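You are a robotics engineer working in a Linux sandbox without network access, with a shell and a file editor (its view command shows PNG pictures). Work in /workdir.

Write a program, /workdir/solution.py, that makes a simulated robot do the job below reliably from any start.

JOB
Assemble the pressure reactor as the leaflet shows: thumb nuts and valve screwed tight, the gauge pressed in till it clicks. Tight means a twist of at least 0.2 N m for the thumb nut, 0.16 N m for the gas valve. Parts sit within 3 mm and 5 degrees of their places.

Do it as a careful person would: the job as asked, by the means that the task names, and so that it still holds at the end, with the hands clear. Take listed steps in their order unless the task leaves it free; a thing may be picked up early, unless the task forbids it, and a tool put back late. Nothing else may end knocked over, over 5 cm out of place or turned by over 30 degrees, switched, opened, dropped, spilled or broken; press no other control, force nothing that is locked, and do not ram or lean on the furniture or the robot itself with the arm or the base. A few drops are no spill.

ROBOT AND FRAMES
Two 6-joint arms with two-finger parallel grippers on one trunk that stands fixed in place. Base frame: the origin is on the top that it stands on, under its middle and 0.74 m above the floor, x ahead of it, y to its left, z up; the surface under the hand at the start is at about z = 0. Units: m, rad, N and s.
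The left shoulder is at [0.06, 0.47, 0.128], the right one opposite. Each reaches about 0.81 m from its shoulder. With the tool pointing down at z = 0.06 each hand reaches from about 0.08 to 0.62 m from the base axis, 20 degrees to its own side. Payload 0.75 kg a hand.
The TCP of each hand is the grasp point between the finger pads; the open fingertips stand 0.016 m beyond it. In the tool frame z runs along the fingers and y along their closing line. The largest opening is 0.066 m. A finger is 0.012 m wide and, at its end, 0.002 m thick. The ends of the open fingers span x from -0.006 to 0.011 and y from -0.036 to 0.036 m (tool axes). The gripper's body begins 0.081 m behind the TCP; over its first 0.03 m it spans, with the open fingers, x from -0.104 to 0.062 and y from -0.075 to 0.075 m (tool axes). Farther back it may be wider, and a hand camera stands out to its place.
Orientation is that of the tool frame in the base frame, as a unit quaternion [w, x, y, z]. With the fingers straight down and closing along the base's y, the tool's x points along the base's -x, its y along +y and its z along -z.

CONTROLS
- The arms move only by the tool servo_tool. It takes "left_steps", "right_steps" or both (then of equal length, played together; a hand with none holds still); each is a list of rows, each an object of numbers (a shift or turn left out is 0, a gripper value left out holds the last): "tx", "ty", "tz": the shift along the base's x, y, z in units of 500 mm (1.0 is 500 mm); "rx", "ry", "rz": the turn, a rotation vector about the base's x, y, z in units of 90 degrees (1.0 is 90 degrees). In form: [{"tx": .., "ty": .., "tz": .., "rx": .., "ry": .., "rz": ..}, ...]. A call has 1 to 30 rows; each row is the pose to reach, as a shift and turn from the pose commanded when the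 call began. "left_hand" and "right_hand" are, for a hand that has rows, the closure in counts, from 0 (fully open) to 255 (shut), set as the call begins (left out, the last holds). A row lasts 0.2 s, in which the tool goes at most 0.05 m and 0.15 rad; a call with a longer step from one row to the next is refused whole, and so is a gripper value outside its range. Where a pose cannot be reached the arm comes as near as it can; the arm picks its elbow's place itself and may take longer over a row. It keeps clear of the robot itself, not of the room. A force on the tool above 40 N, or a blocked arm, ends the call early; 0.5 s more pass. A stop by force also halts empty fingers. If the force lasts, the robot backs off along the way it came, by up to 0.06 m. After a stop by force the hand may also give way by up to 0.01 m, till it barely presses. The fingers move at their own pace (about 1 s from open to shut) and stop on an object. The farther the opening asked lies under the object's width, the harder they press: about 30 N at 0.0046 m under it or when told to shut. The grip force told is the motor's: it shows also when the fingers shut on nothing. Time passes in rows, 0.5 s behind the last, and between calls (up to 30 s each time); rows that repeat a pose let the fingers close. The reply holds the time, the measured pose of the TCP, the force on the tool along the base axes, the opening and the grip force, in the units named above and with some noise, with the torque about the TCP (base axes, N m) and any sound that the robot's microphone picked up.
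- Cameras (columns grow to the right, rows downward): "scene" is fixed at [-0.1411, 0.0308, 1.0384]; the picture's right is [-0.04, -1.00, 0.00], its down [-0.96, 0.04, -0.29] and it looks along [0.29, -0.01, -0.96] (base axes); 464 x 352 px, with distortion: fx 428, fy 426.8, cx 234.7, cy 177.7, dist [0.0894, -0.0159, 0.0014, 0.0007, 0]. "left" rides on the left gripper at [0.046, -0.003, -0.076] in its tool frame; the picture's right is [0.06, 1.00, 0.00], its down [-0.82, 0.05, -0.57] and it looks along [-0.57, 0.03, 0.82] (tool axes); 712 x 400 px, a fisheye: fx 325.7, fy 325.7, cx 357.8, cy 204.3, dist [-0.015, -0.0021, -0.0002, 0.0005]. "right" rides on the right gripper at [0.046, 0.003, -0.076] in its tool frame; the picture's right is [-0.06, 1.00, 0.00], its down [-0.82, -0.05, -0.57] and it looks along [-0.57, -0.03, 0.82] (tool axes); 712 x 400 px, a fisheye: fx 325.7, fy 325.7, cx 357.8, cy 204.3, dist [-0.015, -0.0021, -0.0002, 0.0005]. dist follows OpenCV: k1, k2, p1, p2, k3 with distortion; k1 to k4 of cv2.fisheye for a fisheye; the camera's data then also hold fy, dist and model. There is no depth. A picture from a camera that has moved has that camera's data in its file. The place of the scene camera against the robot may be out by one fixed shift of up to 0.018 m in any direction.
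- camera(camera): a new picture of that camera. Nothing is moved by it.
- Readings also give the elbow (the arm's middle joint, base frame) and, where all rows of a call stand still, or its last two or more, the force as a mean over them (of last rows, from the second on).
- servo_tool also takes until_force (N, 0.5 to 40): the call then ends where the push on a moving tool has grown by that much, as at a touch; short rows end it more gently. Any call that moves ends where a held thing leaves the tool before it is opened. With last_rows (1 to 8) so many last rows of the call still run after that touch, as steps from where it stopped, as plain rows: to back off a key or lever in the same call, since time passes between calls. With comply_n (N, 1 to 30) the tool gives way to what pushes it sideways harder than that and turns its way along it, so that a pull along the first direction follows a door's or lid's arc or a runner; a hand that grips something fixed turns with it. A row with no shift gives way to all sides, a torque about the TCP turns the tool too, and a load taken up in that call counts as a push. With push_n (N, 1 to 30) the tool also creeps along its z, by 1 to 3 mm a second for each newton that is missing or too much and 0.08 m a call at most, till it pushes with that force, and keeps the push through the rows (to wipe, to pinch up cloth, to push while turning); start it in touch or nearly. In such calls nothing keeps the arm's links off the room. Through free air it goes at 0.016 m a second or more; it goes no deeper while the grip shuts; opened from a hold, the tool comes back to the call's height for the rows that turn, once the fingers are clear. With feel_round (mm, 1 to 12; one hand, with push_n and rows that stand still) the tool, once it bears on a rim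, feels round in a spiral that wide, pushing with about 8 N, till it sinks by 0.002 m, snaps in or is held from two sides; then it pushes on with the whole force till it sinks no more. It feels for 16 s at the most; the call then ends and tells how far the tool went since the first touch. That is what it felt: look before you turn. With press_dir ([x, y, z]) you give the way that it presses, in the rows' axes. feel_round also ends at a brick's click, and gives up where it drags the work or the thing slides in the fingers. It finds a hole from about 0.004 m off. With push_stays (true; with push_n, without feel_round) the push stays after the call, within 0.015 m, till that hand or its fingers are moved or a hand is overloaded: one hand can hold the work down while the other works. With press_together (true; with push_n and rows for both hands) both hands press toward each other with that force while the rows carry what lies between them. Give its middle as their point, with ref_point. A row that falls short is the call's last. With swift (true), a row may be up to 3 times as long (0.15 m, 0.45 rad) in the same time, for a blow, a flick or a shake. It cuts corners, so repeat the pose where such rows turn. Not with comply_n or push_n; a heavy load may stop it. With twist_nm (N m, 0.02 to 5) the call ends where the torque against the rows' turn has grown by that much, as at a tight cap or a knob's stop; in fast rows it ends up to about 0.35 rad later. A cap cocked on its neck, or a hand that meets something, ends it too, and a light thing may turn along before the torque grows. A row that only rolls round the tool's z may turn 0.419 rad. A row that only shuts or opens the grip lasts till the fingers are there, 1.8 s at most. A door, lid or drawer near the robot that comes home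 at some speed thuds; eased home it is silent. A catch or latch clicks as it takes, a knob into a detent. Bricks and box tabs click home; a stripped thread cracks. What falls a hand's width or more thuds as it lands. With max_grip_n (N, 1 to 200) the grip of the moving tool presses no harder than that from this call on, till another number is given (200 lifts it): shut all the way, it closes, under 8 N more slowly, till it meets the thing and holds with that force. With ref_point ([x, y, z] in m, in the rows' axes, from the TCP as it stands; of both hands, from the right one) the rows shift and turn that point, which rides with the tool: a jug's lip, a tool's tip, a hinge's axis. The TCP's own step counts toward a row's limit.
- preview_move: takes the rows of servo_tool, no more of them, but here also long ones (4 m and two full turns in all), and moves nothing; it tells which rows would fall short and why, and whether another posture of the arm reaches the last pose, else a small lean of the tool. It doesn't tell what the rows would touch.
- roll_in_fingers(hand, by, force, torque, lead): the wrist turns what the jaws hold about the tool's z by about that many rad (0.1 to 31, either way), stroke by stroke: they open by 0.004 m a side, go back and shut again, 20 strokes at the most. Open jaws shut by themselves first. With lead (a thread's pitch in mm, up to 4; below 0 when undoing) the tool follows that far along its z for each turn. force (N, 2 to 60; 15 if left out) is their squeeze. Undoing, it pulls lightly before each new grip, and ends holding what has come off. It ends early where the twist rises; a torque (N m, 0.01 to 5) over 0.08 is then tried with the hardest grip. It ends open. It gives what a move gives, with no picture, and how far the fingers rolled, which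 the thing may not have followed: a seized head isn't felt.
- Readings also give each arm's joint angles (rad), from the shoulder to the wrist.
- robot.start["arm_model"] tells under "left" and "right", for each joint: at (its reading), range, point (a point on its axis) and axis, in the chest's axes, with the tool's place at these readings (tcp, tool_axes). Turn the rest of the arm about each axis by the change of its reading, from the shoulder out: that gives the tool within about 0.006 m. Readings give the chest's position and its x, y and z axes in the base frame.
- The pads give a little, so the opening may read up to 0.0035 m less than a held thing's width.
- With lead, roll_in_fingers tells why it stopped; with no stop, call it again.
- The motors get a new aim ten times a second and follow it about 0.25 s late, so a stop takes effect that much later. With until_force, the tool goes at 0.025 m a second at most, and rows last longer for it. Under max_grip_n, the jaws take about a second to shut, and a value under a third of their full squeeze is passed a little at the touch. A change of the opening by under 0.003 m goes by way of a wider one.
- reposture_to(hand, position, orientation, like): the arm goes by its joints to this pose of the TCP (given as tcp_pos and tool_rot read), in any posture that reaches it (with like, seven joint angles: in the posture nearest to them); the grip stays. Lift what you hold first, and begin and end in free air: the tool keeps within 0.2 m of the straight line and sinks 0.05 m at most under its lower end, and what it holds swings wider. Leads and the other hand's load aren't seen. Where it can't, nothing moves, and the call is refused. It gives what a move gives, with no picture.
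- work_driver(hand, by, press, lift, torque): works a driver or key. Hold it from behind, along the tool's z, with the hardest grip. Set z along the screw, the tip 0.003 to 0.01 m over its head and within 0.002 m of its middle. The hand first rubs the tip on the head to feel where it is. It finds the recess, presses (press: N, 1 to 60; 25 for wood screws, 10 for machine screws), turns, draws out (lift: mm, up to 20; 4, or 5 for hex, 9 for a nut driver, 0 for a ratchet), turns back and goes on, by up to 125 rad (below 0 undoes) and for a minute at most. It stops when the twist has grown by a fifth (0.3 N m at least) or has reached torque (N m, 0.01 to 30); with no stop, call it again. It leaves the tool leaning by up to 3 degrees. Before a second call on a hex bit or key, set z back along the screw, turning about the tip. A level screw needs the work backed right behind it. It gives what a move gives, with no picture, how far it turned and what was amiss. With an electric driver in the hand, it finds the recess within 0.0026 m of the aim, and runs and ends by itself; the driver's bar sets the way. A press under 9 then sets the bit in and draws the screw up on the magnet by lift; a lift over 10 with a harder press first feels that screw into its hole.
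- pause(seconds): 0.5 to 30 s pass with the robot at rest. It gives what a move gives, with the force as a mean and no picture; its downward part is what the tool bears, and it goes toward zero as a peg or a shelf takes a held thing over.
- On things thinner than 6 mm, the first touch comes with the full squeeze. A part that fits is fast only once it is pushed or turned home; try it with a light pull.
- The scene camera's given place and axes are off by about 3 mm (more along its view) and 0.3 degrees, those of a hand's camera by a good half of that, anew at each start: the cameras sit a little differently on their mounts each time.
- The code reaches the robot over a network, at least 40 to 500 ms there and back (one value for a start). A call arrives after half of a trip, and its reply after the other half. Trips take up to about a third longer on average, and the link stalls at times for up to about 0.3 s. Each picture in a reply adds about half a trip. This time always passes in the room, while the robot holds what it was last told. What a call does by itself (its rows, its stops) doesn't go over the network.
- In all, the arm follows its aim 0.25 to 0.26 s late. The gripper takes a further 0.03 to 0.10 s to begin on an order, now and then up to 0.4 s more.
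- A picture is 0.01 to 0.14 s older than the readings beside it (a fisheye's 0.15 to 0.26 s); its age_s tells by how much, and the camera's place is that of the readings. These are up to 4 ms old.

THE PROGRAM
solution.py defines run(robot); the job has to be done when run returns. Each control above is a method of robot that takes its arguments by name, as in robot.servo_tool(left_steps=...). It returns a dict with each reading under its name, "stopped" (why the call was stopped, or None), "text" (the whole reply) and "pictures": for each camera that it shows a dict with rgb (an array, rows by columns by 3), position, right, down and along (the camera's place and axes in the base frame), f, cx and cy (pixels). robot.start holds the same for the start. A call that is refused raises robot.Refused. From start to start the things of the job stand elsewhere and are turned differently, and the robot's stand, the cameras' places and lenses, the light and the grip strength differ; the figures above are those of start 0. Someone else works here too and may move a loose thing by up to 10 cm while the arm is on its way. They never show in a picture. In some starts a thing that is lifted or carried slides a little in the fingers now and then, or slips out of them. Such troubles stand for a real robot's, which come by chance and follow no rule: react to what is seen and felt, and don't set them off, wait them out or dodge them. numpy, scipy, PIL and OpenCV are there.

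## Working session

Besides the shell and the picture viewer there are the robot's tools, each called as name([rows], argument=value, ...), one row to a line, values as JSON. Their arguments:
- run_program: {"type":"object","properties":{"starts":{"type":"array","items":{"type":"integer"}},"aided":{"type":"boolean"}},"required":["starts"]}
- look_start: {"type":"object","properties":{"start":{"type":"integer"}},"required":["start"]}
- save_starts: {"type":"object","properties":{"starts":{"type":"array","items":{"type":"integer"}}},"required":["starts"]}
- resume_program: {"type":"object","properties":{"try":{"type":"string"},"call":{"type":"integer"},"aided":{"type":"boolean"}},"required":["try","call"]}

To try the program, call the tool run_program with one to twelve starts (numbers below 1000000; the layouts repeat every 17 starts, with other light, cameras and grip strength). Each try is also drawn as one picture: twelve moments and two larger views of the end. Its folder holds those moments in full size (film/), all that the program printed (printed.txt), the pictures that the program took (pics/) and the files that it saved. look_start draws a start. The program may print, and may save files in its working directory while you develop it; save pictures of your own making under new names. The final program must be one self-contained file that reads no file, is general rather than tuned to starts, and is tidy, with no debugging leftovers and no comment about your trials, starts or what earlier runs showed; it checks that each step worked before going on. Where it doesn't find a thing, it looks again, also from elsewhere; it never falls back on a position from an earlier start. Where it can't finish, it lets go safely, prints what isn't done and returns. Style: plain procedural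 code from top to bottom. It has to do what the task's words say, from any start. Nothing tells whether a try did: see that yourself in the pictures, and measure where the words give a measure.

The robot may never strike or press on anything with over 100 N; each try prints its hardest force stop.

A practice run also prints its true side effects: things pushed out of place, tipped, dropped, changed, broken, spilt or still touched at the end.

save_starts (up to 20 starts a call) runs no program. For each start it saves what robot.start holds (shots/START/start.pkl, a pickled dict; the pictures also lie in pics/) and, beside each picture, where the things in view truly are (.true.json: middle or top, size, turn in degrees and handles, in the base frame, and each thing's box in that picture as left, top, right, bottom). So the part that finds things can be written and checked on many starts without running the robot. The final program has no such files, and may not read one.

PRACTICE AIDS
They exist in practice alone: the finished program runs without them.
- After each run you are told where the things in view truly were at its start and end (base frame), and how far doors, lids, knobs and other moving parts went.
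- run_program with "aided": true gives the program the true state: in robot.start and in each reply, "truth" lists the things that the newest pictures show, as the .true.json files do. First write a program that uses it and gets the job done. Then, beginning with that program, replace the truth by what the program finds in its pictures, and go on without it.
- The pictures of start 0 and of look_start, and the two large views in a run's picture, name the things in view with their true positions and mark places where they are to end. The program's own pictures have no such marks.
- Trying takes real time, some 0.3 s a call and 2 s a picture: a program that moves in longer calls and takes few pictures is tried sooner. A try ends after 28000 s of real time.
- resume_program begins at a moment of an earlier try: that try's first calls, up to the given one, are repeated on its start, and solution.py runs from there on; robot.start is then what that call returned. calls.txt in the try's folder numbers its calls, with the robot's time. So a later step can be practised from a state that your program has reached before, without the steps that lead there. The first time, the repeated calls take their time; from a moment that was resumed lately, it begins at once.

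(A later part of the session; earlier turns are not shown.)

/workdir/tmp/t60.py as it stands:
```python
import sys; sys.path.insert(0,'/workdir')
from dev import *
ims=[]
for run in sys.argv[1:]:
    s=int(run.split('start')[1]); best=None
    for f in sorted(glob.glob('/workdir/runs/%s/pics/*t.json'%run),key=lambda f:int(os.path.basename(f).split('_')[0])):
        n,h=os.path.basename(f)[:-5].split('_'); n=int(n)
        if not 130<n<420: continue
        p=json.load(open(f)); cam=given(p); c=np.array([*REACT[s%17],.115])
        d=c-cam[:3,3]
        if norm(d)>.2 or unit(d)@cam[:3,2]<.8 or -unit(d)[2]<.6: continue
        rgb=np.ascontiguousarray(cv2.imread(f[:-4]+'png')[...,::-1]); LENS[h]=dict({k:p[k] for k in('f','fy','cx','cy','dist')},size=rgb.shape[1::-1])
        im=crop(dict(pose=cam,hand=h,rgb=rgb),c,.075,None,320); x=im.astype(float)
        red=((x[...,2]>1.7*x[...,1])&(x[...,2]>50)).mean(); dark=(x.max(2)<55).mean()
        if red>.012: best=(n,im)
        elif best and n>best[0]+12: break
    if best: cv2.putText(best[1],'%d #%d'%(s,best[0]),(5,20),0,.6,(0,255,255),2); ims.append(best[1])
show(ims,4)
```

run_program(starts=[246,247,248,249,250,251,252,253,254,255,256,257])

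```text
start 246: the program ran to its end; ended at 1690 s after 997 calls; force stops 0; side effects: none; picture: runs/053_start246/film.png
truly, at the start (base frame, m): white liner middle [0.343, 0.298, 0.046], turned 75.0 degrees; liner lid middle [0.106, 0.323, 0.008], turned -150.0 degrees; red gasket middle [0.222, 0.168, 0.029], turned -96.0 degrees; reactor head middle [0.332, 0.155, 0.041], turned -96.0 degrees; thumb nut middle [0.155, 0.022, 0.016], turned -81.0 degrees; thumb nut middle [0.257, -0.118, 0.012], turned 73.0 degrees; thumb nut middle [0.099, -0.266, 0.016], turned 13.0 degrees; thumb nut middle [0.151, -0.118, 0.016], turned 77.0 degrees; gas valve middle [0.207, -0.179, 0.042], turned -49.0 degrees; pressure gauge middle [0.214, -0.301, 0.038], turned 171.0 degrees; parts board middle [0.287, 0.161, 0.016], turned -96.0 degrees; leaflet middle [0.52, -0.027, 0.133], turned -91.0 degrees; parts board middle [0.253, -0.236, 0.012], turned -104.0 degrees
truly, at the end (base frame, m): reactor head middle [0.285, -0.009, 0.139], turned 180.0 degrees; thumb nut middle [0.256, -0.039, 0.142], turned -171.0 degrees; thumb nut middle [0.256, 0.019, 0.142], turned 9.0 degrees; thumb nut middle [0.314, 0.019, 0.142], turned -34.0 degrees; thumb nut middle [0.314, -0.039, 0.142], turned 46.0 degrees; gas valve middle [0.286, -0.017, 0.18], turned -83.0 degrees; pressure gauge middle [0.285, -0.009, 0.236], turned -90.0 degrees; yellow sample tube middle [0.257, -0.515, 0.101], turned -90.0 degrees; parts board middle [0.253, -0.236, 0.012], turned -104.0 degrees; green sample tube middle [0.309, -0.515, 0.101], turned -90.0 degrees; parts board middle [0.287, 0.161, 0.016], turned -96.0 degrees; red sample tube middle [0.361, -0.515,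 0.101], turned -90.0 degrees; blue sample tube middle [0.413, -0.515, 0.101], turned -90.0 degrees; tube holder middle [0.335, -0.515, 0.026], turned -90.0 degrees
The reactor is assembled.

start 247: the program ran to its end; ended at 1770 s after 917 calls; force stops 0; side effects: none; picture: runs/053_start247/film.png
truly, at the start (base frame, m): white liner middle [0.479, 0.374, 0.046], turned -167.0 degrees; liner lid middle [0.067, 0.311, 0.008], turned 95.0 degrees; red gasket middle [0.156, 0.133, 0.029], turned -79.0 degrees; reactor head middle [0.264, 0.154, 0.041], turned -79.0 degrees; thumb nut middle [0.043, -0.164, 0.016], turned -116.0 degrees; thumb nut middle [0.409, -0.16, 0.016], turned -78.0 degrees; thumb nut middle [0.309, -0.228, 0.013], turned -84.0 degrees; thumb nut middle [0.108, -0.169, 0.028], turned 75.0 degrees; gas valve middle [0.021, -0.249, 0.013], turned 103.0 degrees; pressure gauge middle [0.228, -0.315, 0.038], turned 10.0 degrees; parts board middle [0.175, -0.194, 0.012], turned -84.0 degrees; leaflet middle [0.534, -0.09, 0.133], turned -90.0 degrees; parts board middle [0.22, 0.146, 0.016], turned -79.0 degrees; green sample tube middle [0.309, -0.515, 0.101], turned -90.0 degrees; yellow sample tube middle [0.257, -0.515, 0.101], turned -90.0 degrees; red sample tube middle [0.361, -0.515, 0.101], turned -90.0 degrees
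truly, at the end (base frame, m): reactor head middle [0.285, -0.01, 0.139], turned -1.0 degrees; thumb nut middle [0.256, -0.039, 0.142], turned -176.0 degrees; thumb nut middle [0.314, 0.019, 0.142], turned -56.0 degrees; thumb nut middle [0.256, 0.019, 0.142], turned -155.0 degrees; thumb nut middle [0.314, -0.039, 0.142], turned 58.0 degrees; gas valve middle [0.288, -0.017, 0.18], turned -71.0 degrees; pressure gauge middle [0.285, -0.01, 0.236], turned -91.0 degrees; yellow sample tube middle [0.257, -0.515, 0.101], turned -90.0 degrees; parts board middle [0.175, -0.194, 0.012], turned -84.0 degrees; green sample tube middle [0.309, -0.515, 0.101], turned -90.0 degrees; parts board middle [0.22, 0.146, 0.016], turned -79.0 degrees; red sample tube middle [0.361, -0.515, 0.101], turned -90.0 degrees; blue sample tube middle [0.413, -0.515, 0.101], turned -90.0 degrees; tube holder middle [0.335, -0.515, 0.026], turned -90.0 degrees
The reactor is assembled.

start 248: the program ran to its end; ended at 1600 s after 1071 calls; force stops 0; side effects: none; picture: runs/053_start248/film.png
truly, at the start (base frame, m): white liner middle [0.371, 0.047, 0.046], turned -99.0 degrees; liner lid middle [0.131, 0.321, 0.008], turned 113.0 degrees; red gasket middle [0.1, 0.155, 0.029], turned -100.0 degrees; reactor head middle [0.208, 0.136, 0.041], turned -100.0 degrees; thumb nut middle [0.308, -0.136, 0.016], turned 45.0 degrees; thumb nut middle [0.231, -0.304, 0.028], turned 63.0 degrees; thumb nut middle [0.258, 0.014, 0.016], turned -91.0 degrees; thumb nut middle [0.394, -0.086, 0.016], turned -49.0 degrees; gas valve middle [0.237, -0.179, 0.03], turned -83.0 degrees; pressure gauge middle [0.33, -0.361, 0.038], turned 98.0 degrees; leaflet middle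 [0.534, -0.14, 0.133], turned -90.0 degrees; parts board middle [0.164, 0.144, 0.016], turned -100.0 degrees; parts board middle [0.131, -0.237, 0.012], turned -99.0 degrees; green sample tube middle [0.309, -0.565, 0.101], turned -90.0 degrees; red sample tube middle [0.361, -0.565, 0.101], turned -90.0 degrees; yellow sample tube middle [0.257, -0.565, 0.101], turned -90.0 degrees
truly, at the end (base frame, m): reactor head middle [0.285, -0.059, 0.139], turned 179.0 degrees; thumb nut middle [0.314, -0.089, 0.142], turned 32.0 degrees; thumb nut middle [0.256, -0.089, 0.142], turned 46.0 degrees; thumb nut middle [0.256, -0.031, 0.142], turned -124.0 degrees; thumb nut middle [0.314, -0.031, 0.142], turned -77.0 degrees; gas valve middle [0.288, -0.067, 0.18], turned -66.0 degrees; pressure gauge middle [0.285, -0.059, 0.236], turned -90.0 degrees; parts board middle [0.131, -0.237, 0.012], turned -99.0 degrees; parts board middle [0.164, 0.144, 0.016], turned -100.0 degrees; yellow sample tube middle [0.257, -0.565, 0.101], turned -90.0 degrees; green sample tube middle [0.309, -0.565, 0.101], turned -90.0 degrees; red sample tube middle [0.361, -0.565, 0.101], turned -90.0 degrees; blue sample tube middle [0.413, -0.565, 0.101], turned -90.0 degrees; tube holder middle [0.335, -0.565, 0.026], turned -90.0 degrees; leaflet middle [0.534, -0.14, 0.133], turned -90.0 degrees
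Setback: a part slipped out of the fingers.
Setback: the fingers missed the first nut.
The reactor is assembled.

start 249: the program ran to its end; ended at 1578 s after 901 calls; force stops 0; side effects: none; picture: runs/053_start249/film.png
truly, at the start (base frame, m): white liner middle [0.331, 0.109, 0.046], turned -81.0 degrees; liner lid middle [0.079, 0.063, 0.008], turned 64.0 degrees; red gasket middle [0.205, 0.296, 0.029], turned -101.0 degrees; reactor head middle [0.312, 0.274, 0.041], turned -101.0 degrees; thumb nut middle [0.167, -0.273, 0.016], turned -163.0 degrees; thumb nut middle [0.063, -0.226, 0.013], turned 88.0 degrees; thumb nut middle [0.073, -0.113, 0.016], turned -119.0 degrees; thumb nut middle [0.309, -0.044, 0.012], turned 75.0 degrees; gas valve middle [0.237, -0.202, 0.042], turned -73.0 degrees; pressure gauge middle [0.077, -0.042, 0.038], turned 70.0 degrees; leaflet middle [0.473, -0.046, 0.133], turned -90.0 degrees; blue sample tube middle [0.363, -0.465, 0.101], turned -90.0 degrees; red sample tube middle [0.311, -0.465, 0.101], turned -90.0 degrees; green sample tube middle [0.259, -0.465, 0.101], turned -90.0 degrees; parts board middle [0.193, -0.171, 0.012], turned -92.0 degrees; parts board middle [0.268, 0.283, 0.016], turned -101.0 degrees
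truly, at the end (base frame, m): reactor head middle [0.235, 0.04, 0.139], turned -90.0 degrees; thumb nut middle [0.264, 0.069, 0.142], turned -152.0 degrees; thumb nut middle [0.206, 0.069, 0.142], turned -124.0 degrees; thumb nut middle [0.264, 0.011, 0.142], turned 166.0 degrees; thumb nut middle [0.206, 0.011, 0.142], turned 158.0 degrees; gas valve middle [0.241, 0.045, 0.18], turned 37.0 degrees; pressure gauge middle [0.235, 0.04, 0.236], turned -90.0 degrees; yellow sample tube middle [0.207, -0.465, 0.101], turned -90.0 degrees; green sample tube middle [0.259, -0.465, 0.101], turned -90.0 degrees; red sample tube middle [0.311, -0.465, 0.101], turned -90.0 degrees; parts board middle [0.268, 0.284, 0.016], turned -102.0 degrees; parts board middle [0.193, -0.171, 0.012], turned -92.0 degrees; blue sample tube middle [0.363, -0.465, 0.101], turned -90.0 degrees; tube holder middle [0.285, -0.465, 0.026], turned -90.0 degrees; leaflet middle [0.473, -0.046, 0.133], turned -90.0 degrees
The reactor is assembled.

start 250: the program ran to its end; ended at 1725 s after 1022 calls; force stops 0; side effects: none; picture: runs/053_start250/film.png
truly, at the start (base frame, m): white liner middle [0.204, 0.322, 0.046], turned 60.0 degrees; liner lid middle [0.295, 0.303, 0.008], turned -131.0 degrees; red gasket middle [0.111, 0.176, 0.029], turned -85.0 degrees; reactor head middle [0.221, 0.185, 0.041], turned -85.0 degrees; thumb nut middle [0.233, -0.317, 0.016], turned 178.0 degrees; thumb nut middle [0.351, -0.202, 0.016], turned -121.0 degrees; thumb nut middle [0.318, -0.054, 0.016], turned -25.0 degrees; thumb nut middle [0.309, -0.118, 0.016], turned -88.0 degrees; gas valve middle [0.046, -0.084, 0.03], turned 68.0 degrees; pressure gauge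 middle [0.296, 0.129, 0.022], turned 125.0 degrees; leaflet middle [0.484, -0.09, 0.133], turned -90.0 degrees; parts board middle [0.176, 0.182, 0.016], turned -85.0 degrees; parts board middle [0.2, -0.235, 0.012], turned -95.0 degrees; blue sample tube middle [0.363, -0.515, 0.101], turned -90.0 degrees; red sample tube middle [0.311, -0.515, 0.101], turned -90.0 degrees; green sample tube middle [0.259, -0.515, 0.101], turned -90.0 degrees
truly, at the end (base frame, m): reactor head middle [0.235, -0.011, 0.139], turned -90.0 degrees; thumb nut middle [0.206, -0.039, 0.142], turned -117.0 degrees; thumb nut middle [0.264, -0.039, 0.142], turned -107.0 degrees; thumb nut middle [0.206, 0.019, 0.142], turned -40.0 degrees; thumb nut middle [0.264, 0.019, 0.142], turned -167.0 degrees; gas valve middle [0.243, -0.012, 0.18], turned -8.0 degrees; pressure gauge middle [0.235, -0.011, 0.236], turned -90.0 degrees; yellow sample tube middle [0.207, -0.515, 0.101], turned -91.0 degrees; parts board middle [0.2, -0.235, 0.012], turned -95.0 degrees; green sample tube middle [0.259, -0.515, 0.101], turned -90.0 degrees; parts board middle [0.176, 0.182, 0.016], turned -85.0 degrees; red sample tube middle [0.311, -0.515, 0.101], turned -90.0 degrees; blue sample tube middle [0.363, -0.515, 0.101], turned -90.0 degrees; tube holder middle [0.285, -0.515, 0.026], turned -90.0 degrees; leaflet middle [0.484, -0.09, 0.133], turned -90.0 degrees
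Setback: the nut isn't where it was.
The reactor is assembled.

start 251: the program ran to its end; ended at 1467 s after 996 calls; force stops 0; side effects: none; picture: runs/053_start251/film.png
truly, at the start (base frame, m): white liner middle [0.507, 0.189, 0.046], turned -171.0 degrees; liner lid middle [0.3, 0.355, 0.008], turned 93.0 degrees; red gasket middle [0.253, 0.158, 0.029], turned -95.0 degrees; reactor head middle [0.363, 0.148, 0.041], turned -95.0 degrees; thumb nut middle [0.197, 0.013, 0.016], turned -50.0 degrees; thumb nut middle [0.315, 0.033, 0.016], turned -130.0 degrees; thumb nut middle [0.363, 0.037, 0.016], turned -49.0 degrees; thumb nut middle [0.412, -0.041, 0.016], turned 45.0 degrees; gas valve middle [0.176, -0.169, 0.042], turned 87.0 degrees; pressure gauge middle [0.443, -0.138, 0.038], turned -154.0 degrees; parts board middle [0.318, 0.152, 0.016], turned -95.0 degrees; leaflet middle [0.584, -0.14, 0.133], turned -90.0 degrees; parts board middle [0.171, -0.238, 0.012], turned -114.0 degrees
truly, at the end (base frame, m): reactor head middle [0.335, -0.06, 0.139], turned -91.0 degrees; thumb nut middle [0.306, -0.089, 0.142], turned -93.0 degrees; thumb nut middle [0.306, -0.031, 0.142], turned -158.0 degrees; thumb nut middle [0.364, -0.089, 0.142], turned -104.0 degrees; thumb nut middle [0.364, -0.031, 0.142], turned 25.0 degrees; gas valve middle [0.338, -0.067, 0.18], turned -66.0 degrees; pressure gauge middle [0.335, -0.06, 0.236], turned -89.0 degrees; parts board middle [0.171, -0.238, 0.012], turned -114.0 degrees; yellow sample tube middle [0.307, -0.565, 0.101], turned -90.0 degrees; parts board middle [0.318, 0.152, 0.016], turned -95.0 degrees; green sample tube middle [0.359, -0.565, 0.101], turned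 -90.0 degrees; red sample tube middle [0.411, -0.565, 0.101], turned -90.0 degrees; tube holder middle [0.385, -0.565, 0.026], turned -90.0 degrees; blue sample tube middle [0.463, -0.565, 0.101], turned -90.0 degrees
Setback: the nut isn't where it was.
The reactor is assembled.

start 252: the program ran to its end; ended at 1603 s after 1020 calls; force stops 0; side effects: none; picture: runs/053_start252/film.png
truly, at the start (base frame, m): white liner middle [0.218, 0.326, 0.046], turned -33.0 degrees; liner lid middle [0.392, 0.235, 0.008], turned 104.0 degrees; red gasket middle [0.125, 0.186, 0.029], turned -105.0 degrees; reactor head middle [0.231, 0.158, 0.041], turned -105.0 degrees; thumb nut middle [0.25, -0.235, 0.028], turned 24.0 degrees; thumb nut middle [0.197, -0.369, 0.016], turned 137.0 degrees; thumb nut middle [0.142, -0.162, 0.016], turned 142.0 degrees; thumb nut middle [0.356, -0.143, 0.016], turned -176.0 degrees; gas valve middle [0.145, 0.031, 0.03], turned -74.0 degrees; pressure gauge middle [0.019, -0.338, 0.031], turned 152.0 degrees; leaflet middle [0.484, -0.14, 0.133], turned -90.0 degrees; parts board middle [0.188, 0.169, 0.016], turned -105.0 degrees; parts board middle [0.209, -0.265, 0.012], turned -91.0 degrees
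truly, at the end (base frame, m): reactor head middle [0.235, -0.06, 0.139], turned 180.0 degrees; thumb nut middle [0.264, -0.031, 0.142], turned 3.0 degrees; thumb nut middle [0.264, -0.089, 0.142], turned 152.0 degrees; thumb nut middle [0.206, -0.031, 0.142], turned 109.0 degrees; thumb nut middle [0.206, -0.089, 0.142], turned -174.0 degrees; gas valve middle [0.236, -0.068, 0.18], turned -83.0 degrees; pressure gauge middle [0.235, -0.06, 0.236], turned -91.0 degrees; parts board middle [0.209, -0.265, 0.012], turned -91.0 degrees; parts board middle [0.188, 0.169, 0.016], turned -105.0 degrees; yellow sample tube middle [0.207, -0.565, 0.101], turned -90.0 degrees; green sample tube middle [0.259, -0.565, 0.101], turned -90.0 degrees; red sample tube middle [0.311, -0.565, 0.101], turned -90.0 degrees; blue sample tube middle [0.363, -0.565, 0.101], turned -90.0 degrees; tube holder middle [0.285, -0.565, 0.026], turned -90.0 degrees; leaflet middle [0.484, -0.14, 0.133], turned -90.0 degrees
The reactor is assembled.

start 253: the program ran to its end; ended at 1888 s after 1150 calls; force stops 0; side effects: none; picture: runs/053_start253/film.png
truly, at the start (base frame, m): white liner middle [0.51, 0.324, 0.046], turned 79.0 degrees; liner lid middle [0.504, 0.217, 0.008], turned 148.0 degrees; red gasket middle [0.224, 0.189, 0.029], turned -98.0 degrees; reactor head middle [0.333, 0.175, 0.041], turned -97.0 degrees; thumb nut middle [0.338, -0.303, 0.016], turned -111.0 degrees; thumb nut middle [0.385, -0.124, 0.016], turned -164.0 degrees; thumb nut middle [0.154, -0.038, 0.013], turned 17.0 degrees; thumb nut middle [0.387, -0.262, 0.028], turned -155.0 degrees; gas valve middle [0.17, -0.278, 0.03], turned -141.0 degrees; pressure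 gauge middle [0.274, 0.082, 0.011], turned -96.0 degrees; parts board middle [0.289, 0.18, 0.016], turned -98.0 degrees; parts board middle [0.315, -0.21, 0.012], turned -90.0 degrees; leaflet middle [0.555, -0.147, 0.133], turned -89.0 degrees; green sample tube middle [0.359, -0.515, 0.101], turned -90.0 degrees; yellow sample tube middle [0.307, -0.515, 0.101], turned -90.0 degrees; red sample tube middle [0.411, -0.515, 0.101], turned -90.0 degrees
truly, at the end (base frame, m): reactor head middle [0.334, -0.009, 0.139], turned 0.0 degrees; thumb nut middle [0.306, -0.039, 0.142], turned -111.0 degrees; thumb nut middle [0.364, 0.019, 0.142], turned 173.0 degrees; thumb nut middle [0.306, 0.019, 0.142], turned -109.0 degrees; thumb nut middle [0.364, -0.039, 0.142], turned -159.0 degrees; gas valve middle [0.333, -0.017, 0.18], turned -101.0 degrees; pressure gauge middle [0.334, -0.009, 0.236], turned -90.0 degrees; yellow sample tube middle [0.307, -0.515, 0.101], turned -90.0 degrees; parts board middle [0.288, 0.181, 0.016], turned -98.0 degrees; parts board middle [0.315, -0.21, 0.012], turned -90.0 degrees; green sample tube middle [0.359, -0.515, 0.101], turned -90.0 degrees; red sample tube middle [0.411, -0.515, 0.101], turned -90.0 degrees; blue sample tube middle [0.463, -0.515, 0.101], turned -90.0 degrees; tube holder middle [0.385, -0.515, 0.026], turned -90.0 degrees; leaflet middle [0.555, -0.147, 0.133], turned -89.0 degrees
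The reactor is assembled.

start 254: the program ran to its end; ended at 1539 s after 1020 calls; force stops 0; side effects: none; picture: runs/053_start254/film.png
truly, at the start (base frame, m): white liner middle [0.312, 0.311, 0.046], turned -107.0 degrees; liner lid middle [0.033, 0.333, 0.008], turned -86.0 degrees; red gasket middle [0.058, 0.189, 0.029], turned -86.0 degrees; reactor head middle [0.168, 0.197, 0.041], turned -86.0 degrees; thumb nut middle [0.157, 0.081, 0.016], turned 94.0 degrees; thumb nut middle [0.196, -0.239, 0.028], turned 65.0 degrees; thumb nut middle [0.058, -0.202, 0.016], turned 22.0 degrees; thumb nut middle [0.041, -0.078, 0.016], turned 175.0 degrees; gas valve middle [0.096, -0.053, 0.03], turned -13.0 degrees; pressure gauge middle [0.038, -0.244, 0.011], turned -117.0 degrees; red sample tube middle [0.311, -0.515, 0.101], turned -90.0 degrees; green sample tube middle [0.259, -0.515, 0.101], turned -90.0 degrees; blue sample tube middle [0.363, -0.515, 0.101], turned -90.0 degrees; yellow sample tube middle [0.207, -0.515, 0.101], turned -90.0 degrees; tube holder middle [0.285, -0.515, 0.026], turned -90.0 degrees; parts board middle [0.241, -0.238, 0.012], turned -120.0 degrees
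truly, at the end (base frame, m): reactor head middle [0.235, -0.011, 0.139], turned -90.0 degrees; thumb nut middle [0.206, -0.039, 0.142], turned 83.0 degrees; thumb nut middle [0.264, 0.019, 0.142], turned 31.0 degrees; thumb nut middle [0.206, 0.019, 0.142], turned -49.0 degrees; thumb nut middle [0.264, -0.039, 0.142], turned 127.0 degrees; gas valve middle [0.238, -0.018, 0.18], turned -66.0 degrees; pressure gauge middle [0.235, -0.011, 0.236], turned -89.0 degrees; yellow sample tube middle [0.207, -0.515, 0.101], turned -90.0 degrees; green sample tube middle [0.259, -0.515, 0.101], turned -90.0 degrees; parts board middle [0.241, -0.238, 0.012], turned -120.0 degrees; parts board middle [0.123, 0.194, 0.016], turned -86.0 degrees; red sample tube middle [0.311, -0.515, 0.101], turned -90.0 degrees; blue sample tube middle [0.363, -0.515, 0.101], turned -90.0 degrees; tube holder middle [0.285, -0.515, 0.026], turned -90.0 degrees; leaflet middle [0.484, -0.09, 0.133], turned -90.0 degrees
The reactor is assembled.

start 255: the program ran to its end; ended at 1663 s after 986 calls; force stops 0; side effects: none; picture: runs/053_start255/film.png
truly, at the start (base frame, m): white liner middle [0.181, 0.331, 0.046], turned 105.0 degrees; liner lid middle [0.477, 0.231, 0.008], turned 62.0 degrees; red gasket middle [0.142, 0.156, 0.029], turned -86.0 degrees; reactor head middle [0.252, 0.164, 0.041], turned -86.0 degrees; thumb nut middle [0.086, -0.203, 0.016], turned -143.0 degrees; thumb nut middle [0.208, -0.339, 0.016], turned -116.0 degrees; thumb nut middle [0.147, 0.04, 0.016], turned 89.0 degrees; thumb nut middle [0.268, 0.029, 0.016], turned 34.0 degrees; gas valve middle [0.119, -0.143, 0.03], turned 107.0 degrees; pressure gauge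 middle [0.177, -0.368, 0.019], turned -23.0 degrees; parts board middle [0.207, 0.16, 0.016], turned -86.0 degrees; leaflet middle [0.475, -0.202, 0.133], turned -88.0 degrees; parts board middle [0.215, -0.26, 0.012], turned -90.0 degrees
truly, at the end (base frame, m): reactor head middle [0.235, -0.059, 0.139], turned 0.0 degrees; thumb nut middle [0.206, -0.089, 0.142], turned -174.0 degrees; thumb nut middle [0.264, -0.089, 0.142], turned -119.0 degrees; thumb nut middle [0.264, -0.031, 0.142], turned 43.0 degrees; thumb nut middle [0.206, -0.031, 0.142], turned 17.0 degrees; gas valve middle [0.236, -0.067, 0.18], turned -82.0 degrees; pressure gauge middle [0.235, -0.059, 0.236], turned -91.0 degrees; parts board middle [0.215, -0.26, 0.012], turned -90.0 degrees; parts board middle [0.207, 0.16, 0.016], turned -86.0 degrees; yellow sample tube middle [0.207, -0.565, 0.101], turned -90.0 degrees; green sample tube middle [0.259, -0.565, 0.101], turned -90.0 degrees; red sample tube middle [0.311, -0.565, 0.101], turned -90.0 degrees; blue sample tube middle [0.363, -0.565, 0.101], turned -90.0 degrees; leaflet middle [0.475, -0.202, 0.133], turned -88.0 degrees; tube holder middle [0.285, -0.565, 0.026], turned -90.0 degrees
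Setback: the gauge isn't where it was.
The reactor is assembled.

start 256: the program ran to its end; ended at 1547 s after 987 calls; force stops 0; side effects: none; picture: runs/053_start256/film.png
truly, at the start (base frame, m): white liner middle [0.365, 0.25, 0.046], turned 63.0 degrees; liner lid middle [0.244, 0.348, 0.008], turned 44.0 degrees; red gasket middle [0.109, 0.204, 0.029], turned -83.0 degrees; reactor head middle [0.219, 0.216, 0.041], turned -83.0 degrees; thumb nut middle [0.373, -0.093, 0.016], turned -71.0 degrees; thumb nut middle [0.076, -0.29, 0.016], turned 150.0 degrees; thumb nut middle [0.255, -0.22, 0.028], turned 149.0 degrees; thumb nut middle [0.136, 0.022, 0.016], turned -170.0 degrees; gas valve middle [0.331, -0.211, 0.03], turned 162.0 degrees; pressure gauge middle [0.193, -0.283, 0.038], turned -22.0 degrees; leaflet middle [0.505, -0.022, 0.133], turned -91.0 degrees; parts board middle [0.18, -0.202, 0.012], turned -66.0 degrees; parts board middle [0.174, 0.211, 0.016], turned -83.0 degrees; green sample tube middle [0.309, -0.515, 0.101], turned -90.0 degrees; yellow sample tube middle [0.257, -0.515, 0.101], turned -90.0 degrees; red sample tube middle [0.361, -0.515, 0.101], turned -90.0 degrees
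truly, at the end (base frame, m): reactor head middle [0.285, -0.009, 0.139], turned 0.0 degrees; thumb nut middle [0.314, 0.019, 0.142], turned -90.0 degrees; thumb nut middle [0.256, 0.019, 0.142], turned -14.0 degrees; thumb nut middle [0.314, -0.039, 0.142], turned 136.0 degrees; thumb nut middle [0.256, -0.039, 0.142], turned 164.0 degrees; gas valve middle [0.293, -0.008, 0.18], turned 8.0 degrees; pressure gauge middle [0.285, -0.009, 0.236], turned -89.0 degrees; yellow sample tube middle [0.257, -0.515, 0.101], turned -90.0 degrees; parts board middle [0.174, 0.211, 0.016], turned -83.0 degrees; parts board middle [0.18, -0.202, 0.012], turned -66.0 degrees; green sample tube middle [0.309, -0.515, 0.101], turned -90.0 degrees; red sample tube middle [0.361, -0.515, 0.101], turned -90.0 degrees; blue sample tube middle [0.413, -0.515, 0.101], turned -90.0 degrees; tube holder middle [0.335, -0.515, 0.026], turned -90.0 degrees
The reactor is assembled.

start 257: the program ran to its end; ended at 1676 s after 924 calls; force stops 0; side effects: none; picture: runs/053_start257/film.png
truly, at the start (base frame, m): white liner middle [0.395, 0.383, 0.046], turned 78.0 degrees; liner lid middle [0.259, 0.453, 0.008], turned -63.0 degrees; red gasket middle [0.137, 0.251, 0.029], turned -76.0 degrees; reactor head middle [0.244, 0.278, 0.041], turned -76.0 degrees; thumb nut middle [0.389, 0.154, 0.016], turned 154.0 degrees; thumb nut middle [0.186, 0.046, 0.016], turned -145.0 degrees; thumb nut middle [0.336, 0.009, 0.016], turned -149.0 degrees; thumb nut middle [0.09, -0.012, 0.016], turned -80.0 degrees; gas valve middle [0.332, -0.201, 0.042], turned 20.0 degrees; pressure gauge middle [0.25, 0.012, 0.038], turned -17.0 degrees; parts board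 middle [0.286, -0.149, 0.012], turned -86.0 degrees; leaflet middle [0.521, -0.03, 0.133], turned -91.0 degrees; parts board middle [0.2, 0.267, 0.016], turned -76.0 degrees; green sample tube middle [0.309, -0.415, 0.101], turned -90.0 degrees; yellow sample tube middle [0.257, -0.415, 0.101], turned -90.0 degrees; red sample tube middle [0.361, -0.415, 0.101], turned -90.0 degrees
truly, at the end (base frame, m): reactor head middle [0.285, 0.09, 0.139], turned -91.0 degrees; thumb nut middle [0.314, 0.119, 0.142], turned 117.0 degrees; thumb nut middle [0.314, 0.061, 0.142], turned 137.0 degrees; thumb nut middle [0.256, 0.119, 0.142], turned -147.0 degrees; thumb nut middle [0.256, 0.061, 0.142], turned -50.0 degrees; gas valve middle [0.29, 0.096, 0.18], turned 52.0 degrees; pressure gauge middle [0.285, 0.09, 0.236], turned -90.0 degrees; yellow sample tube middle [0.257, -0.415, 0.101], turned -90.0 degrees; green sample tube middle [0.309, -0.415, 0.101], turned -90.0 degrees; parts board middle [0.2, 0.267, 0.016], turned -76.0 degrees; red sample tube middle [0.361, -0.415, 0.101], turned -90.0 degrees; blue sample tube middle [0.413, -0.415, 0.101], turned -90.0 degrees; tube holder middle [0.335, -0.415, 0.026], turned -90.0 degrees; parts board middle [0.286, -0.149, 0.012], turned -86.0 degrees
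The reactor is assembled.
```

```bash
cd /workdir && python3 tmp/t60.py $(ls runs | grep ^053) && cp tmp/m.png tmp/m_inner.png && python3 - <<'E'
import cv2,numpy as np,glob
ims=[]
for d in sorted(glob.glob('runs/053*')):
    f=sorted(glob.glob(d+'/film/*'))
    im=cv2.imread(d+'/film.png')[400:600,988:1252]; im=cv2.resize(im,None,fx=1.3,fy=1.3); cv2.putText(im,d[-3:],(5,20),0,.7,(0,255,255),2); ims.append(im)
cv2.imwrite('tmp/m_end.png',np.vstack([np.hstack(ims[i:i+4]) for i in (0,4,8)]))
E
for r in runs/053*; do echo $r $(grep -n "reposture\|pause" $r/calls.txt | tail -n +3 | cut -d: -f2 | tr '\n' ';'); done; cat src/j_plan.py
```

```text
runs/053_start246
runs/053_start247
runs/053_start248 284 450.8 s pause;285 451.6 s reposture_to;310 495.4 s pause;348 580.2 s reposture_to;
runs/053_start249
runs/053_start250 234 437.8 s pause;
runs/053_start251 65 148.6 s reposture_to;91 185.2 s reposture_to;299 497.5 s pause;
runs/053_start252
runs/053_start253
runs/053_start254
runs/053_start255 942 1583.1 s pause;
runs/053_start256
runs/053_start257


# ---------------------------------------------------------------- choosing grasps

GRASP = np.dtype([("hand", "U5"), ("tool", float, (4, 4)), ("width", float), ("opening", float), ("cost", float), ("load", float)])
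# Where parts can be held: a frame whose z is the feature's axis, its width and how far the fingertips go past its
# middle (in mm), a cost, and the azimuths of its flats if it isn't round.
HOLDS = {
    "liner": [(shift(0, 0, 0.077), 44, 11, 0, None), (shift(0, 0, 0.04), 44, 11, 0.9, None)],
    "lid": [(shift(0, 0, 0.011), 44, 4, 0, None), (shift(0, 0, 0.007), 44, 4, 0.6, None)],
    "gasket": [(shift(0, 0, 0.003), 58, 6, 0, None), (shift(0, 0, 0.003), 58, 2.5, 0.6, None)],
    "head": [(shift(0, 0, 0.0175), 52, 5, 0, None)],
    "nut": [(shift(0, 0, 0.025), 25.2, 7, 0, None), (shift(0, 0, 0.009), 16, 5, 0.5, None),
            (shift(0, 0, 0.0155) @ SIDEWAYS, 31, 5, 0.9, (90, 270))],
    "valve": [(shift(0, 0, 0.033), 25.2, 8, 0, (0, 180)), (shift(0, 0, 0.054), 18, 5, 0.3, None),
              (shift(0, 0, 0.007), 18, 5, 1.2, None), (shift(0.0255, 0, 0.0315) @ SIDEWAYS, 18.4, 5, 1.5, None)],
    "gauge": [(shift(0, 0, 0.05), 21.6, 8, 0, (90, 270)), (shift(0, 0, 0.05) @ SIDEWAYS, 49.6, 6, 0.4, None),
              (shift(0, 0, 0.018), 15.2, 5, 1.2, None)],
}


def grasps(kind, fineness=1):
    """Grasps for a kind of part. Each comes with the fingers well open, and at a higher cost narrow and shallow."""
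    found = []
    for frame, width, depth, cost, flats in HOLDS[kind]:
        pitch, azimuth = grid(np.arange(-168, 181, 12 / fineness), flats or np.arange(0, 360, 15 / fineness))
        fingers = hand_balls(width * MM)
        for play, reach, extra in ((8, depth, 0), (4.5, 0.6 * depth, 0.3)):
            tools = frame @ turn(2, np.array(azimuth) * DEG) @ turn(1, pitch * DEG) @ DOWN @ shift(0, 0, (reach - 16) * MM)
            tools = tools[(distance(SHAPES[kind], apply(tools, fingers[:, :3])) - fingers[:, 3]).min(1) > -1.2 * MM]
            found += [(h, T, width * MM, min(width + 2 * play, 66) * MM, cost + extra + 1.2 * slant, MASS.get(kind, 0))
                      for h in HANDS for T, slant in zip(tools, tilt(tools @ DOWN))]
    return np.array(found, GRASP)


GRASPS = {kind: grasps(kind) for kind in HOLDS}
TRIED = {name: [] for name in PARTS}
PLAY = 9 * MM
# Heights of a part's foot over the reactor's: where it first touches, where it is let go, and where it ends.
HEIGHTS = {"liner": (0.112, 0.056, 0.032), "lid": (0.123, 0.118, 0.117), "gasket": (0.132, 0.12, 0.112),
           "head": (0.14, 0.118, 0.118), "nut": (0.14, 0.134, 0.1265), "valve": (0.16, 0.154, 0.149),
           "gauge": (0.209, 0.198, 0.198)}
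SEATS = {name: STUDS[NUTS.index(name)] if name in NUTS else np.eye(4) for name in PARTS}
ANY_HEADING = attitudes([0], range(0, 360, 15))
HEADINGS = dict(head=attitudes([0], range(0, 360, 90)), gauge=attitudes([0], [180]))
# Ways to put a part down: its tilt and spin as it is let go, the tilt that it then topples to, and how far it drops.
UPRIGHT, LYING = [(0, 0, 0, 0)], [(90, spin, 90, 0) for spin in range(0, 360, 30)]
RESTING = dict(nut=UPRIGHT + LYING + [(110, spin, 90, 0) for spin in range(0, 360, 60)],
               liner=UPRIGHT + LYING, valve=UPRIGHT + LYING[3::3],
               lid=UPRIGHT + [(180, 0, 180, 0)] + [(72, spin, 0, 0.03) for spin in range(0, 360, 30)],
               gauge=LYING[::6] + [(65, 90, 65, 0), (65, 270, 65, 0), (15, 180, 90, 0), (25, 180, 90, 0)])


def seat_of(name):
    """The foot of the upright line on which a part belongs."""
    return THINGS["reactor"]["pose"] @ SEATS[name]


def goals_of(name):
    """The poses at which a part may be let go on the reactor, and how far over them it is brought first."""
    touch, release, _ = HEIGHTS[kind_of(name)]
    return seat_of(name) @ shift(release * Z) @ HEADINGS.get(name, ANY_HEADING), max(touch, 0.13) + 0.03 - release


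def reserve(q, load=0):
    """How far postures are from the joints' limits, from stretched ones and from all that the shoulder can lift:
    1 is ample, 0 or less too near."""
    limits = np.minimum(q - LOW, HIGH - q).min(-1) - 0.15
    least = np.min([limits / 0.3, (q[..., 2] - UPPER_BEND - 17 * DEG) / (15 * DEG), (q[..., 4] - 0.35) / 0.25], 0)
    if load > 0.3:
        able = least > 0
        least[able] = np.minimum(least[able], (10.5 - np.abs(weight_torque("right", q[able], load)[:, 1])) / 0.6)
    return np.minimum(np.nan_to_num(least), 1)


def ease(poses, options, solids, rise, play=None):
    """For each pose of a part and each grasp: the room and reach for coming to it and rising from it, up to 2, or -inf."""
    tools, scores = poses[:, None] @ options["tool"], np.full((len(poses), len(options)), -np.inf)
    openings = options["opening"] if play is None else options["width"] + play
    for h, opening in set(zip(options["hand"], openings)):
        where = np.nonzero((options["hand"] == h) & (openings == opening) & (reserve(solve_arm(h, tools)) > 0))
        T = tools[where]
        q = reading(h, np.array([T, T @ shift(0, 0, -0.02), T @ shift(0, 0, -0.045), shift(rise * Z) @ T]))
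        reach = reserve(q, options["load"][0]).min(0)
        gap = np.where(reach > 0, 0.008, 0)
        for postures in q[:3]:
            able = gap > 1.5 * MM
            gap[able] = np.minimum(gap[able], room(h, postures[able], hand_balls(opening), solids))
        scores[where] = np.where(gap > 1.5 * MM, gap / 0.008 + reach, -np.inf)
    return scores


def placings(name, options, others):
    """For each grasp, how well it serves to put a part on the reactor."""
    goals, rise = goals_of(name)
    if name in HEADINGS:
        by_stem = options["width"] < 0.02
        return np.where(by_stem, -np.inf, ease(goals, options, others, rise, PLAY).max(0))
    traits = np.c_[options["hand"] == "left", options["width"], options["tool"][:, 2]].round(4) + 0.0
    _, first, alike = np.unique(traits, axis=0, return_index=True, return_inverse=True)
    return ease(goals, options[first], others, rise, PLAY).max(0)[alike]


def free_spots(thing, others):
    """Places on the bench that are well clear of everything else, those near the middle first."""
    spots = np.transpose(grid(np.arange(0.08, 0.44, 0.02), np.arange(-0.34, 0.35, 0.02), [STATE["level"]]))
    size = 0.8 * norm(points_of(thing) - middle(thing)).max()
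    gaps = np.min([distance(others, spots + height * Z) for height in (0.006, 0.05, 0.11)], 0) - size
    merit, chosen = np.where(gaps > 0.012, 4 * np.minimum(gaps, 0.07) - norm(spots - [0.2, 0, 0]), -np.inf), []
    while len(chosen) < 10 and np.isfinite(merit.max()):
        chosen.append(spots[merit.argmax()])
        merit[norm(spots - chosen[-1]) < 0.07] = -np.inf
    return np.reshape(chosen, (-1, 3))


def rough_gaps(solids, points):
    """Distances from points to the solids, looked up in a coarse grid."""
    cells, where = np.unique(np.round(points / 0.02 + 64).astype(int) @ [128 * 128, 128, 1], return_inverse=True)
    return distance(solids, (np.transpose(np.unravel_index(cells, (128,) * 3)) - 64) * 0.02)[where].reshape(points.shape[:-1])


def shortlist(frames, rest, options, scores, solids):
    """For each place on the bench, the grasps that promise most by their scores, the reach and the rough room."""
    balls, promise = hand_balls(options["width"].min() + PLAY), np.full((len(frames), len(options)), -np.inf)
    above = (apply(rest @ options["tool"], balls[:, :3])[..., 2] - balls[:, 3]).min(1) > 1.5 * MM
    bulk = balls[[-22, -13, -12, -11, -6, -5, -3, -1]]
    for h in HANDS:
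        able = np.flatnonzero(above & np.isfinite(scores) & (options["hand"] == h))
        tools = frames[:, None] @ rest @ options["tool"][able]
        reach = reserve(solve_arm(h, shift(0.03 * Z) @ tools), options["load"][0])
        f, k = np.nonzero(reach > 0)
        gaps = (rough_gaps(solids, apply(tools[f, k], bulk[:, :3])) - bulk[:, 3]).min(1)
        promise[f, able[k]] = np.where(gaps > 0, reach[f, k] + scores[able[k]] + np.minimum(gaps / 0.03, 1) - 1, -np.inf)
    return np.argsort(-promise, 1)[:, :20:2], promise.max(1)


def relay(thing, options, picks, places, others):
    """The grasp and the place on the bench by which a part gets nearest to being put on the reactor, and their score."""
    kind, spots, ideas = thing["kind"], free_spots(thing, others), []
    places, frames = places - options["cost"], (pose(p=spots)[:, None] @ ANY_HEADING).reshape(-1, 4, 4)
    for lean, spin, toppled, drop in RESTING.get(kind, UPRIGHT):
        release, rest = (resting(kind, T) for T in attitudes([lean, toppled], [0], [spin]))
        first, there = shortlist(frames, shift(drop * Z) @ release, options, picks, others)
        second, onward = shortlist(frames, rest, options, places, others)
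        order = np.argsort(-np.minimum(there, 2) - np.maximum(onward, -3))
        ideas += [(frames[k] @ shift(drop * Z) @ release, frames[k] @ rest, first[k], second[k], 0.5 * (lean != toppled))
                  for k in order[:20:2] if np.isfinite(there[k])]
    best = (-np.inf, None, None)
    for goal, end, first, second, cost in ideas:
        there = np.minimum(picks[first] + ease(goal[None], options[first], others, 0.04)[0], 2.5)
        onward = (places[second] + ease(end[None], options[second], others, 0.05)[0]).max()
        score = min(there.max(), onward) if np.isfinite(onward) else there.max() - 9 + (end[2, 2] > thing["pose"][2, 2] + 0.3)
        if score - cost > best[0]:
            best = (score - cost, options[first[there.argmax()]], goal)
    return best


def pickings(name, options):
    """For each grasp, how well it serves to take a part from where it lies; those like earlier tries count less."""
    thing = THINGS[name]
    afloat = lowest(solids_of([thing])) - STATE["level"]
    brushing = 2 * MM - afloat * (afloat < 7 * MM)  # the fingertips may brush what the part lies on
    scores = ease((shift(brushing * Z) @ thing["pose"])[None], options, surroundings(), 0.05)[0]
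    for T in TRIED[name]:
        scores -= 0.7 * np.exp(-norm(difference(thing["pose"] @ options["tool"], T) / np.repeat([0.5, 0.025], 3)) ** 2)
    return scores


def plan(name):
    """A grasp for a part (None if there is none), and a place on the bench if it has to be put down and taken anew on its way."""
    thing = THINGS[name]
    options, others = GRASPS[thing["kind"]], surroundings(without=[thing])
    picks = pickings(name, options)
    if picks.max() < 1.2:
        finer = grasps(thing["kind"], 3)
        scores = pickings(name, finer)
        best = np.argsort(-scores)[:60]
        options, picks = np.r_[options, finer[best]], np.r_[picks, scores[best]]
    places = placings(name, options, others)
    direct = picks + places - options["cost"]
    score, grasp, goal = (-np.inf, None, None) if direct.max() > 1.2 else relay(thing, options, picks - options["cost"] / 3, places, others)
    if score - 0.7 > direct.max():
        return grasp, goal
    return options[direct.argmax()] if np.isfinite(direct.max()) else None, None


def as_held(h):
    """The grasp that a hand has now, as the only option."""
    return np.array([(h, inverse(HELD[h]["grasp"]), HELD[h]["width"], 0, 0, LOAD[h])], GRASP)


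def place_for(h):
    """A pose on the bench at which a hand can let go of what it holds, if possible the one that it came from."""
    thing, others = HELD[h], surroundings(without=[HELD[h]])
    frames = (pose(p=free_spots(thing, others))[:, None] @ ANY_HEADING).reshape(-1, 4, 4)
    ways = [way for way in RESTING.get(thing["kind"], UPRIGHT) if way[0] == way[2]]
    rests = [resting(thing["kind"], attitudes([lean], [0], [spin])[0]) for lean, spin, _, _ in ways]
    goals = np.vstack([thing["origin"][None], *[frames @ rest for rest in rests]])
    scores = ease(shift(2 * MM * Z) @ goals, as_held(h), others, 0.04, PLAY)[:, 0] - 0.3 * tilt(goals)
    scores[0] += 1.2 if goals[0, 2, 3] < 0.08 else -np.inf
    return goals[np.argmax(scores + 0.6 * RANDOM.random(len(goals)) * (np.arange(len(goals)) > 0))]


def plan_shove(name):
    """How shut fingertips can move a part toward free bench, pushing it from behind or else pressed on its top:
    a hand, its first pose, how far it presses down from there, and its way."""
    thing, others = THINGS[name], surroundings(without=[THINGS[name]])
    shape, points, eye = solids_of([thing]), apply(thing["pose"], inner_points(thing["kind"])), middle(thing) + Z
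    tops = eye + unit(points - eye) * cast(shape, eye, unit(points - eye))[0][:, None]
    tops = tops[tops[:, 2] > tops[:, 2].max() - 2 * MM]
    crest = tops[np.argmax(distance(others, tops + 0.03 * Z) - 0.9 * norm(tops - tops.mean(0)))]
    on_top, far, heading = grid([1, 0], [0.025, 0.05], np.arange(0, 360, 30) * DEG)
    ahead, foot = turn(2, heading)[:, :3, 0], np.r_[points.mean(0)[:2], lowest(shape) + 6 * MM]
    behind = foot - ahead * (((foot - points) @ ahead.T).max(0)[:, None] + 12 * MM)
    starts, moves = np.where(on_top[:, None], crest + 5 * MM * Z, behind), far[:, None] * ahead
    ways = moves + 12 * MM * (1 - on_top[:, None]) * ahead
    tools = attitudes([0, 15, 30, 45], range(0, 360, 30), range(0, 360, 45)) @ DOWN @ shift(0, 0, -0.016)
    options = np.array([(h, T, 0, 0, 0, 0) for h in HANDS for T in tools], GRASP)
    scores = np.minimum(ease(pose(p=starts), options, joined(others, shape), 0.04), ease(pose(p=starts + ways), options, others, 0.04))
    open_way = np.min([distance(others, points + share * moves[:, None] + 2 * MM * Z) for share in (0.2, 0.5, 1)], (0, 2)) > -MM
    gain = np.where(open_way, 40 * distance(others, crest + moves + 0.03 * Z) - on_top, -np.inf)
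    merit = scores + gain[:, None] - tilt(options["tool"] @ DOWN) + 0.4 * RANDOM.random(scores.shape)
    if not np.isfinite(merit.max()):
        raise Setback(f"the {name} can't be reached where it is")
    way, option = np.unravel_index(merit.argmax(), merit.shape)
    return str(options["hand"][option]), shift(starts[way]) @ options["tool"][option], 8 * MM * on_top[way], ways[way]
```

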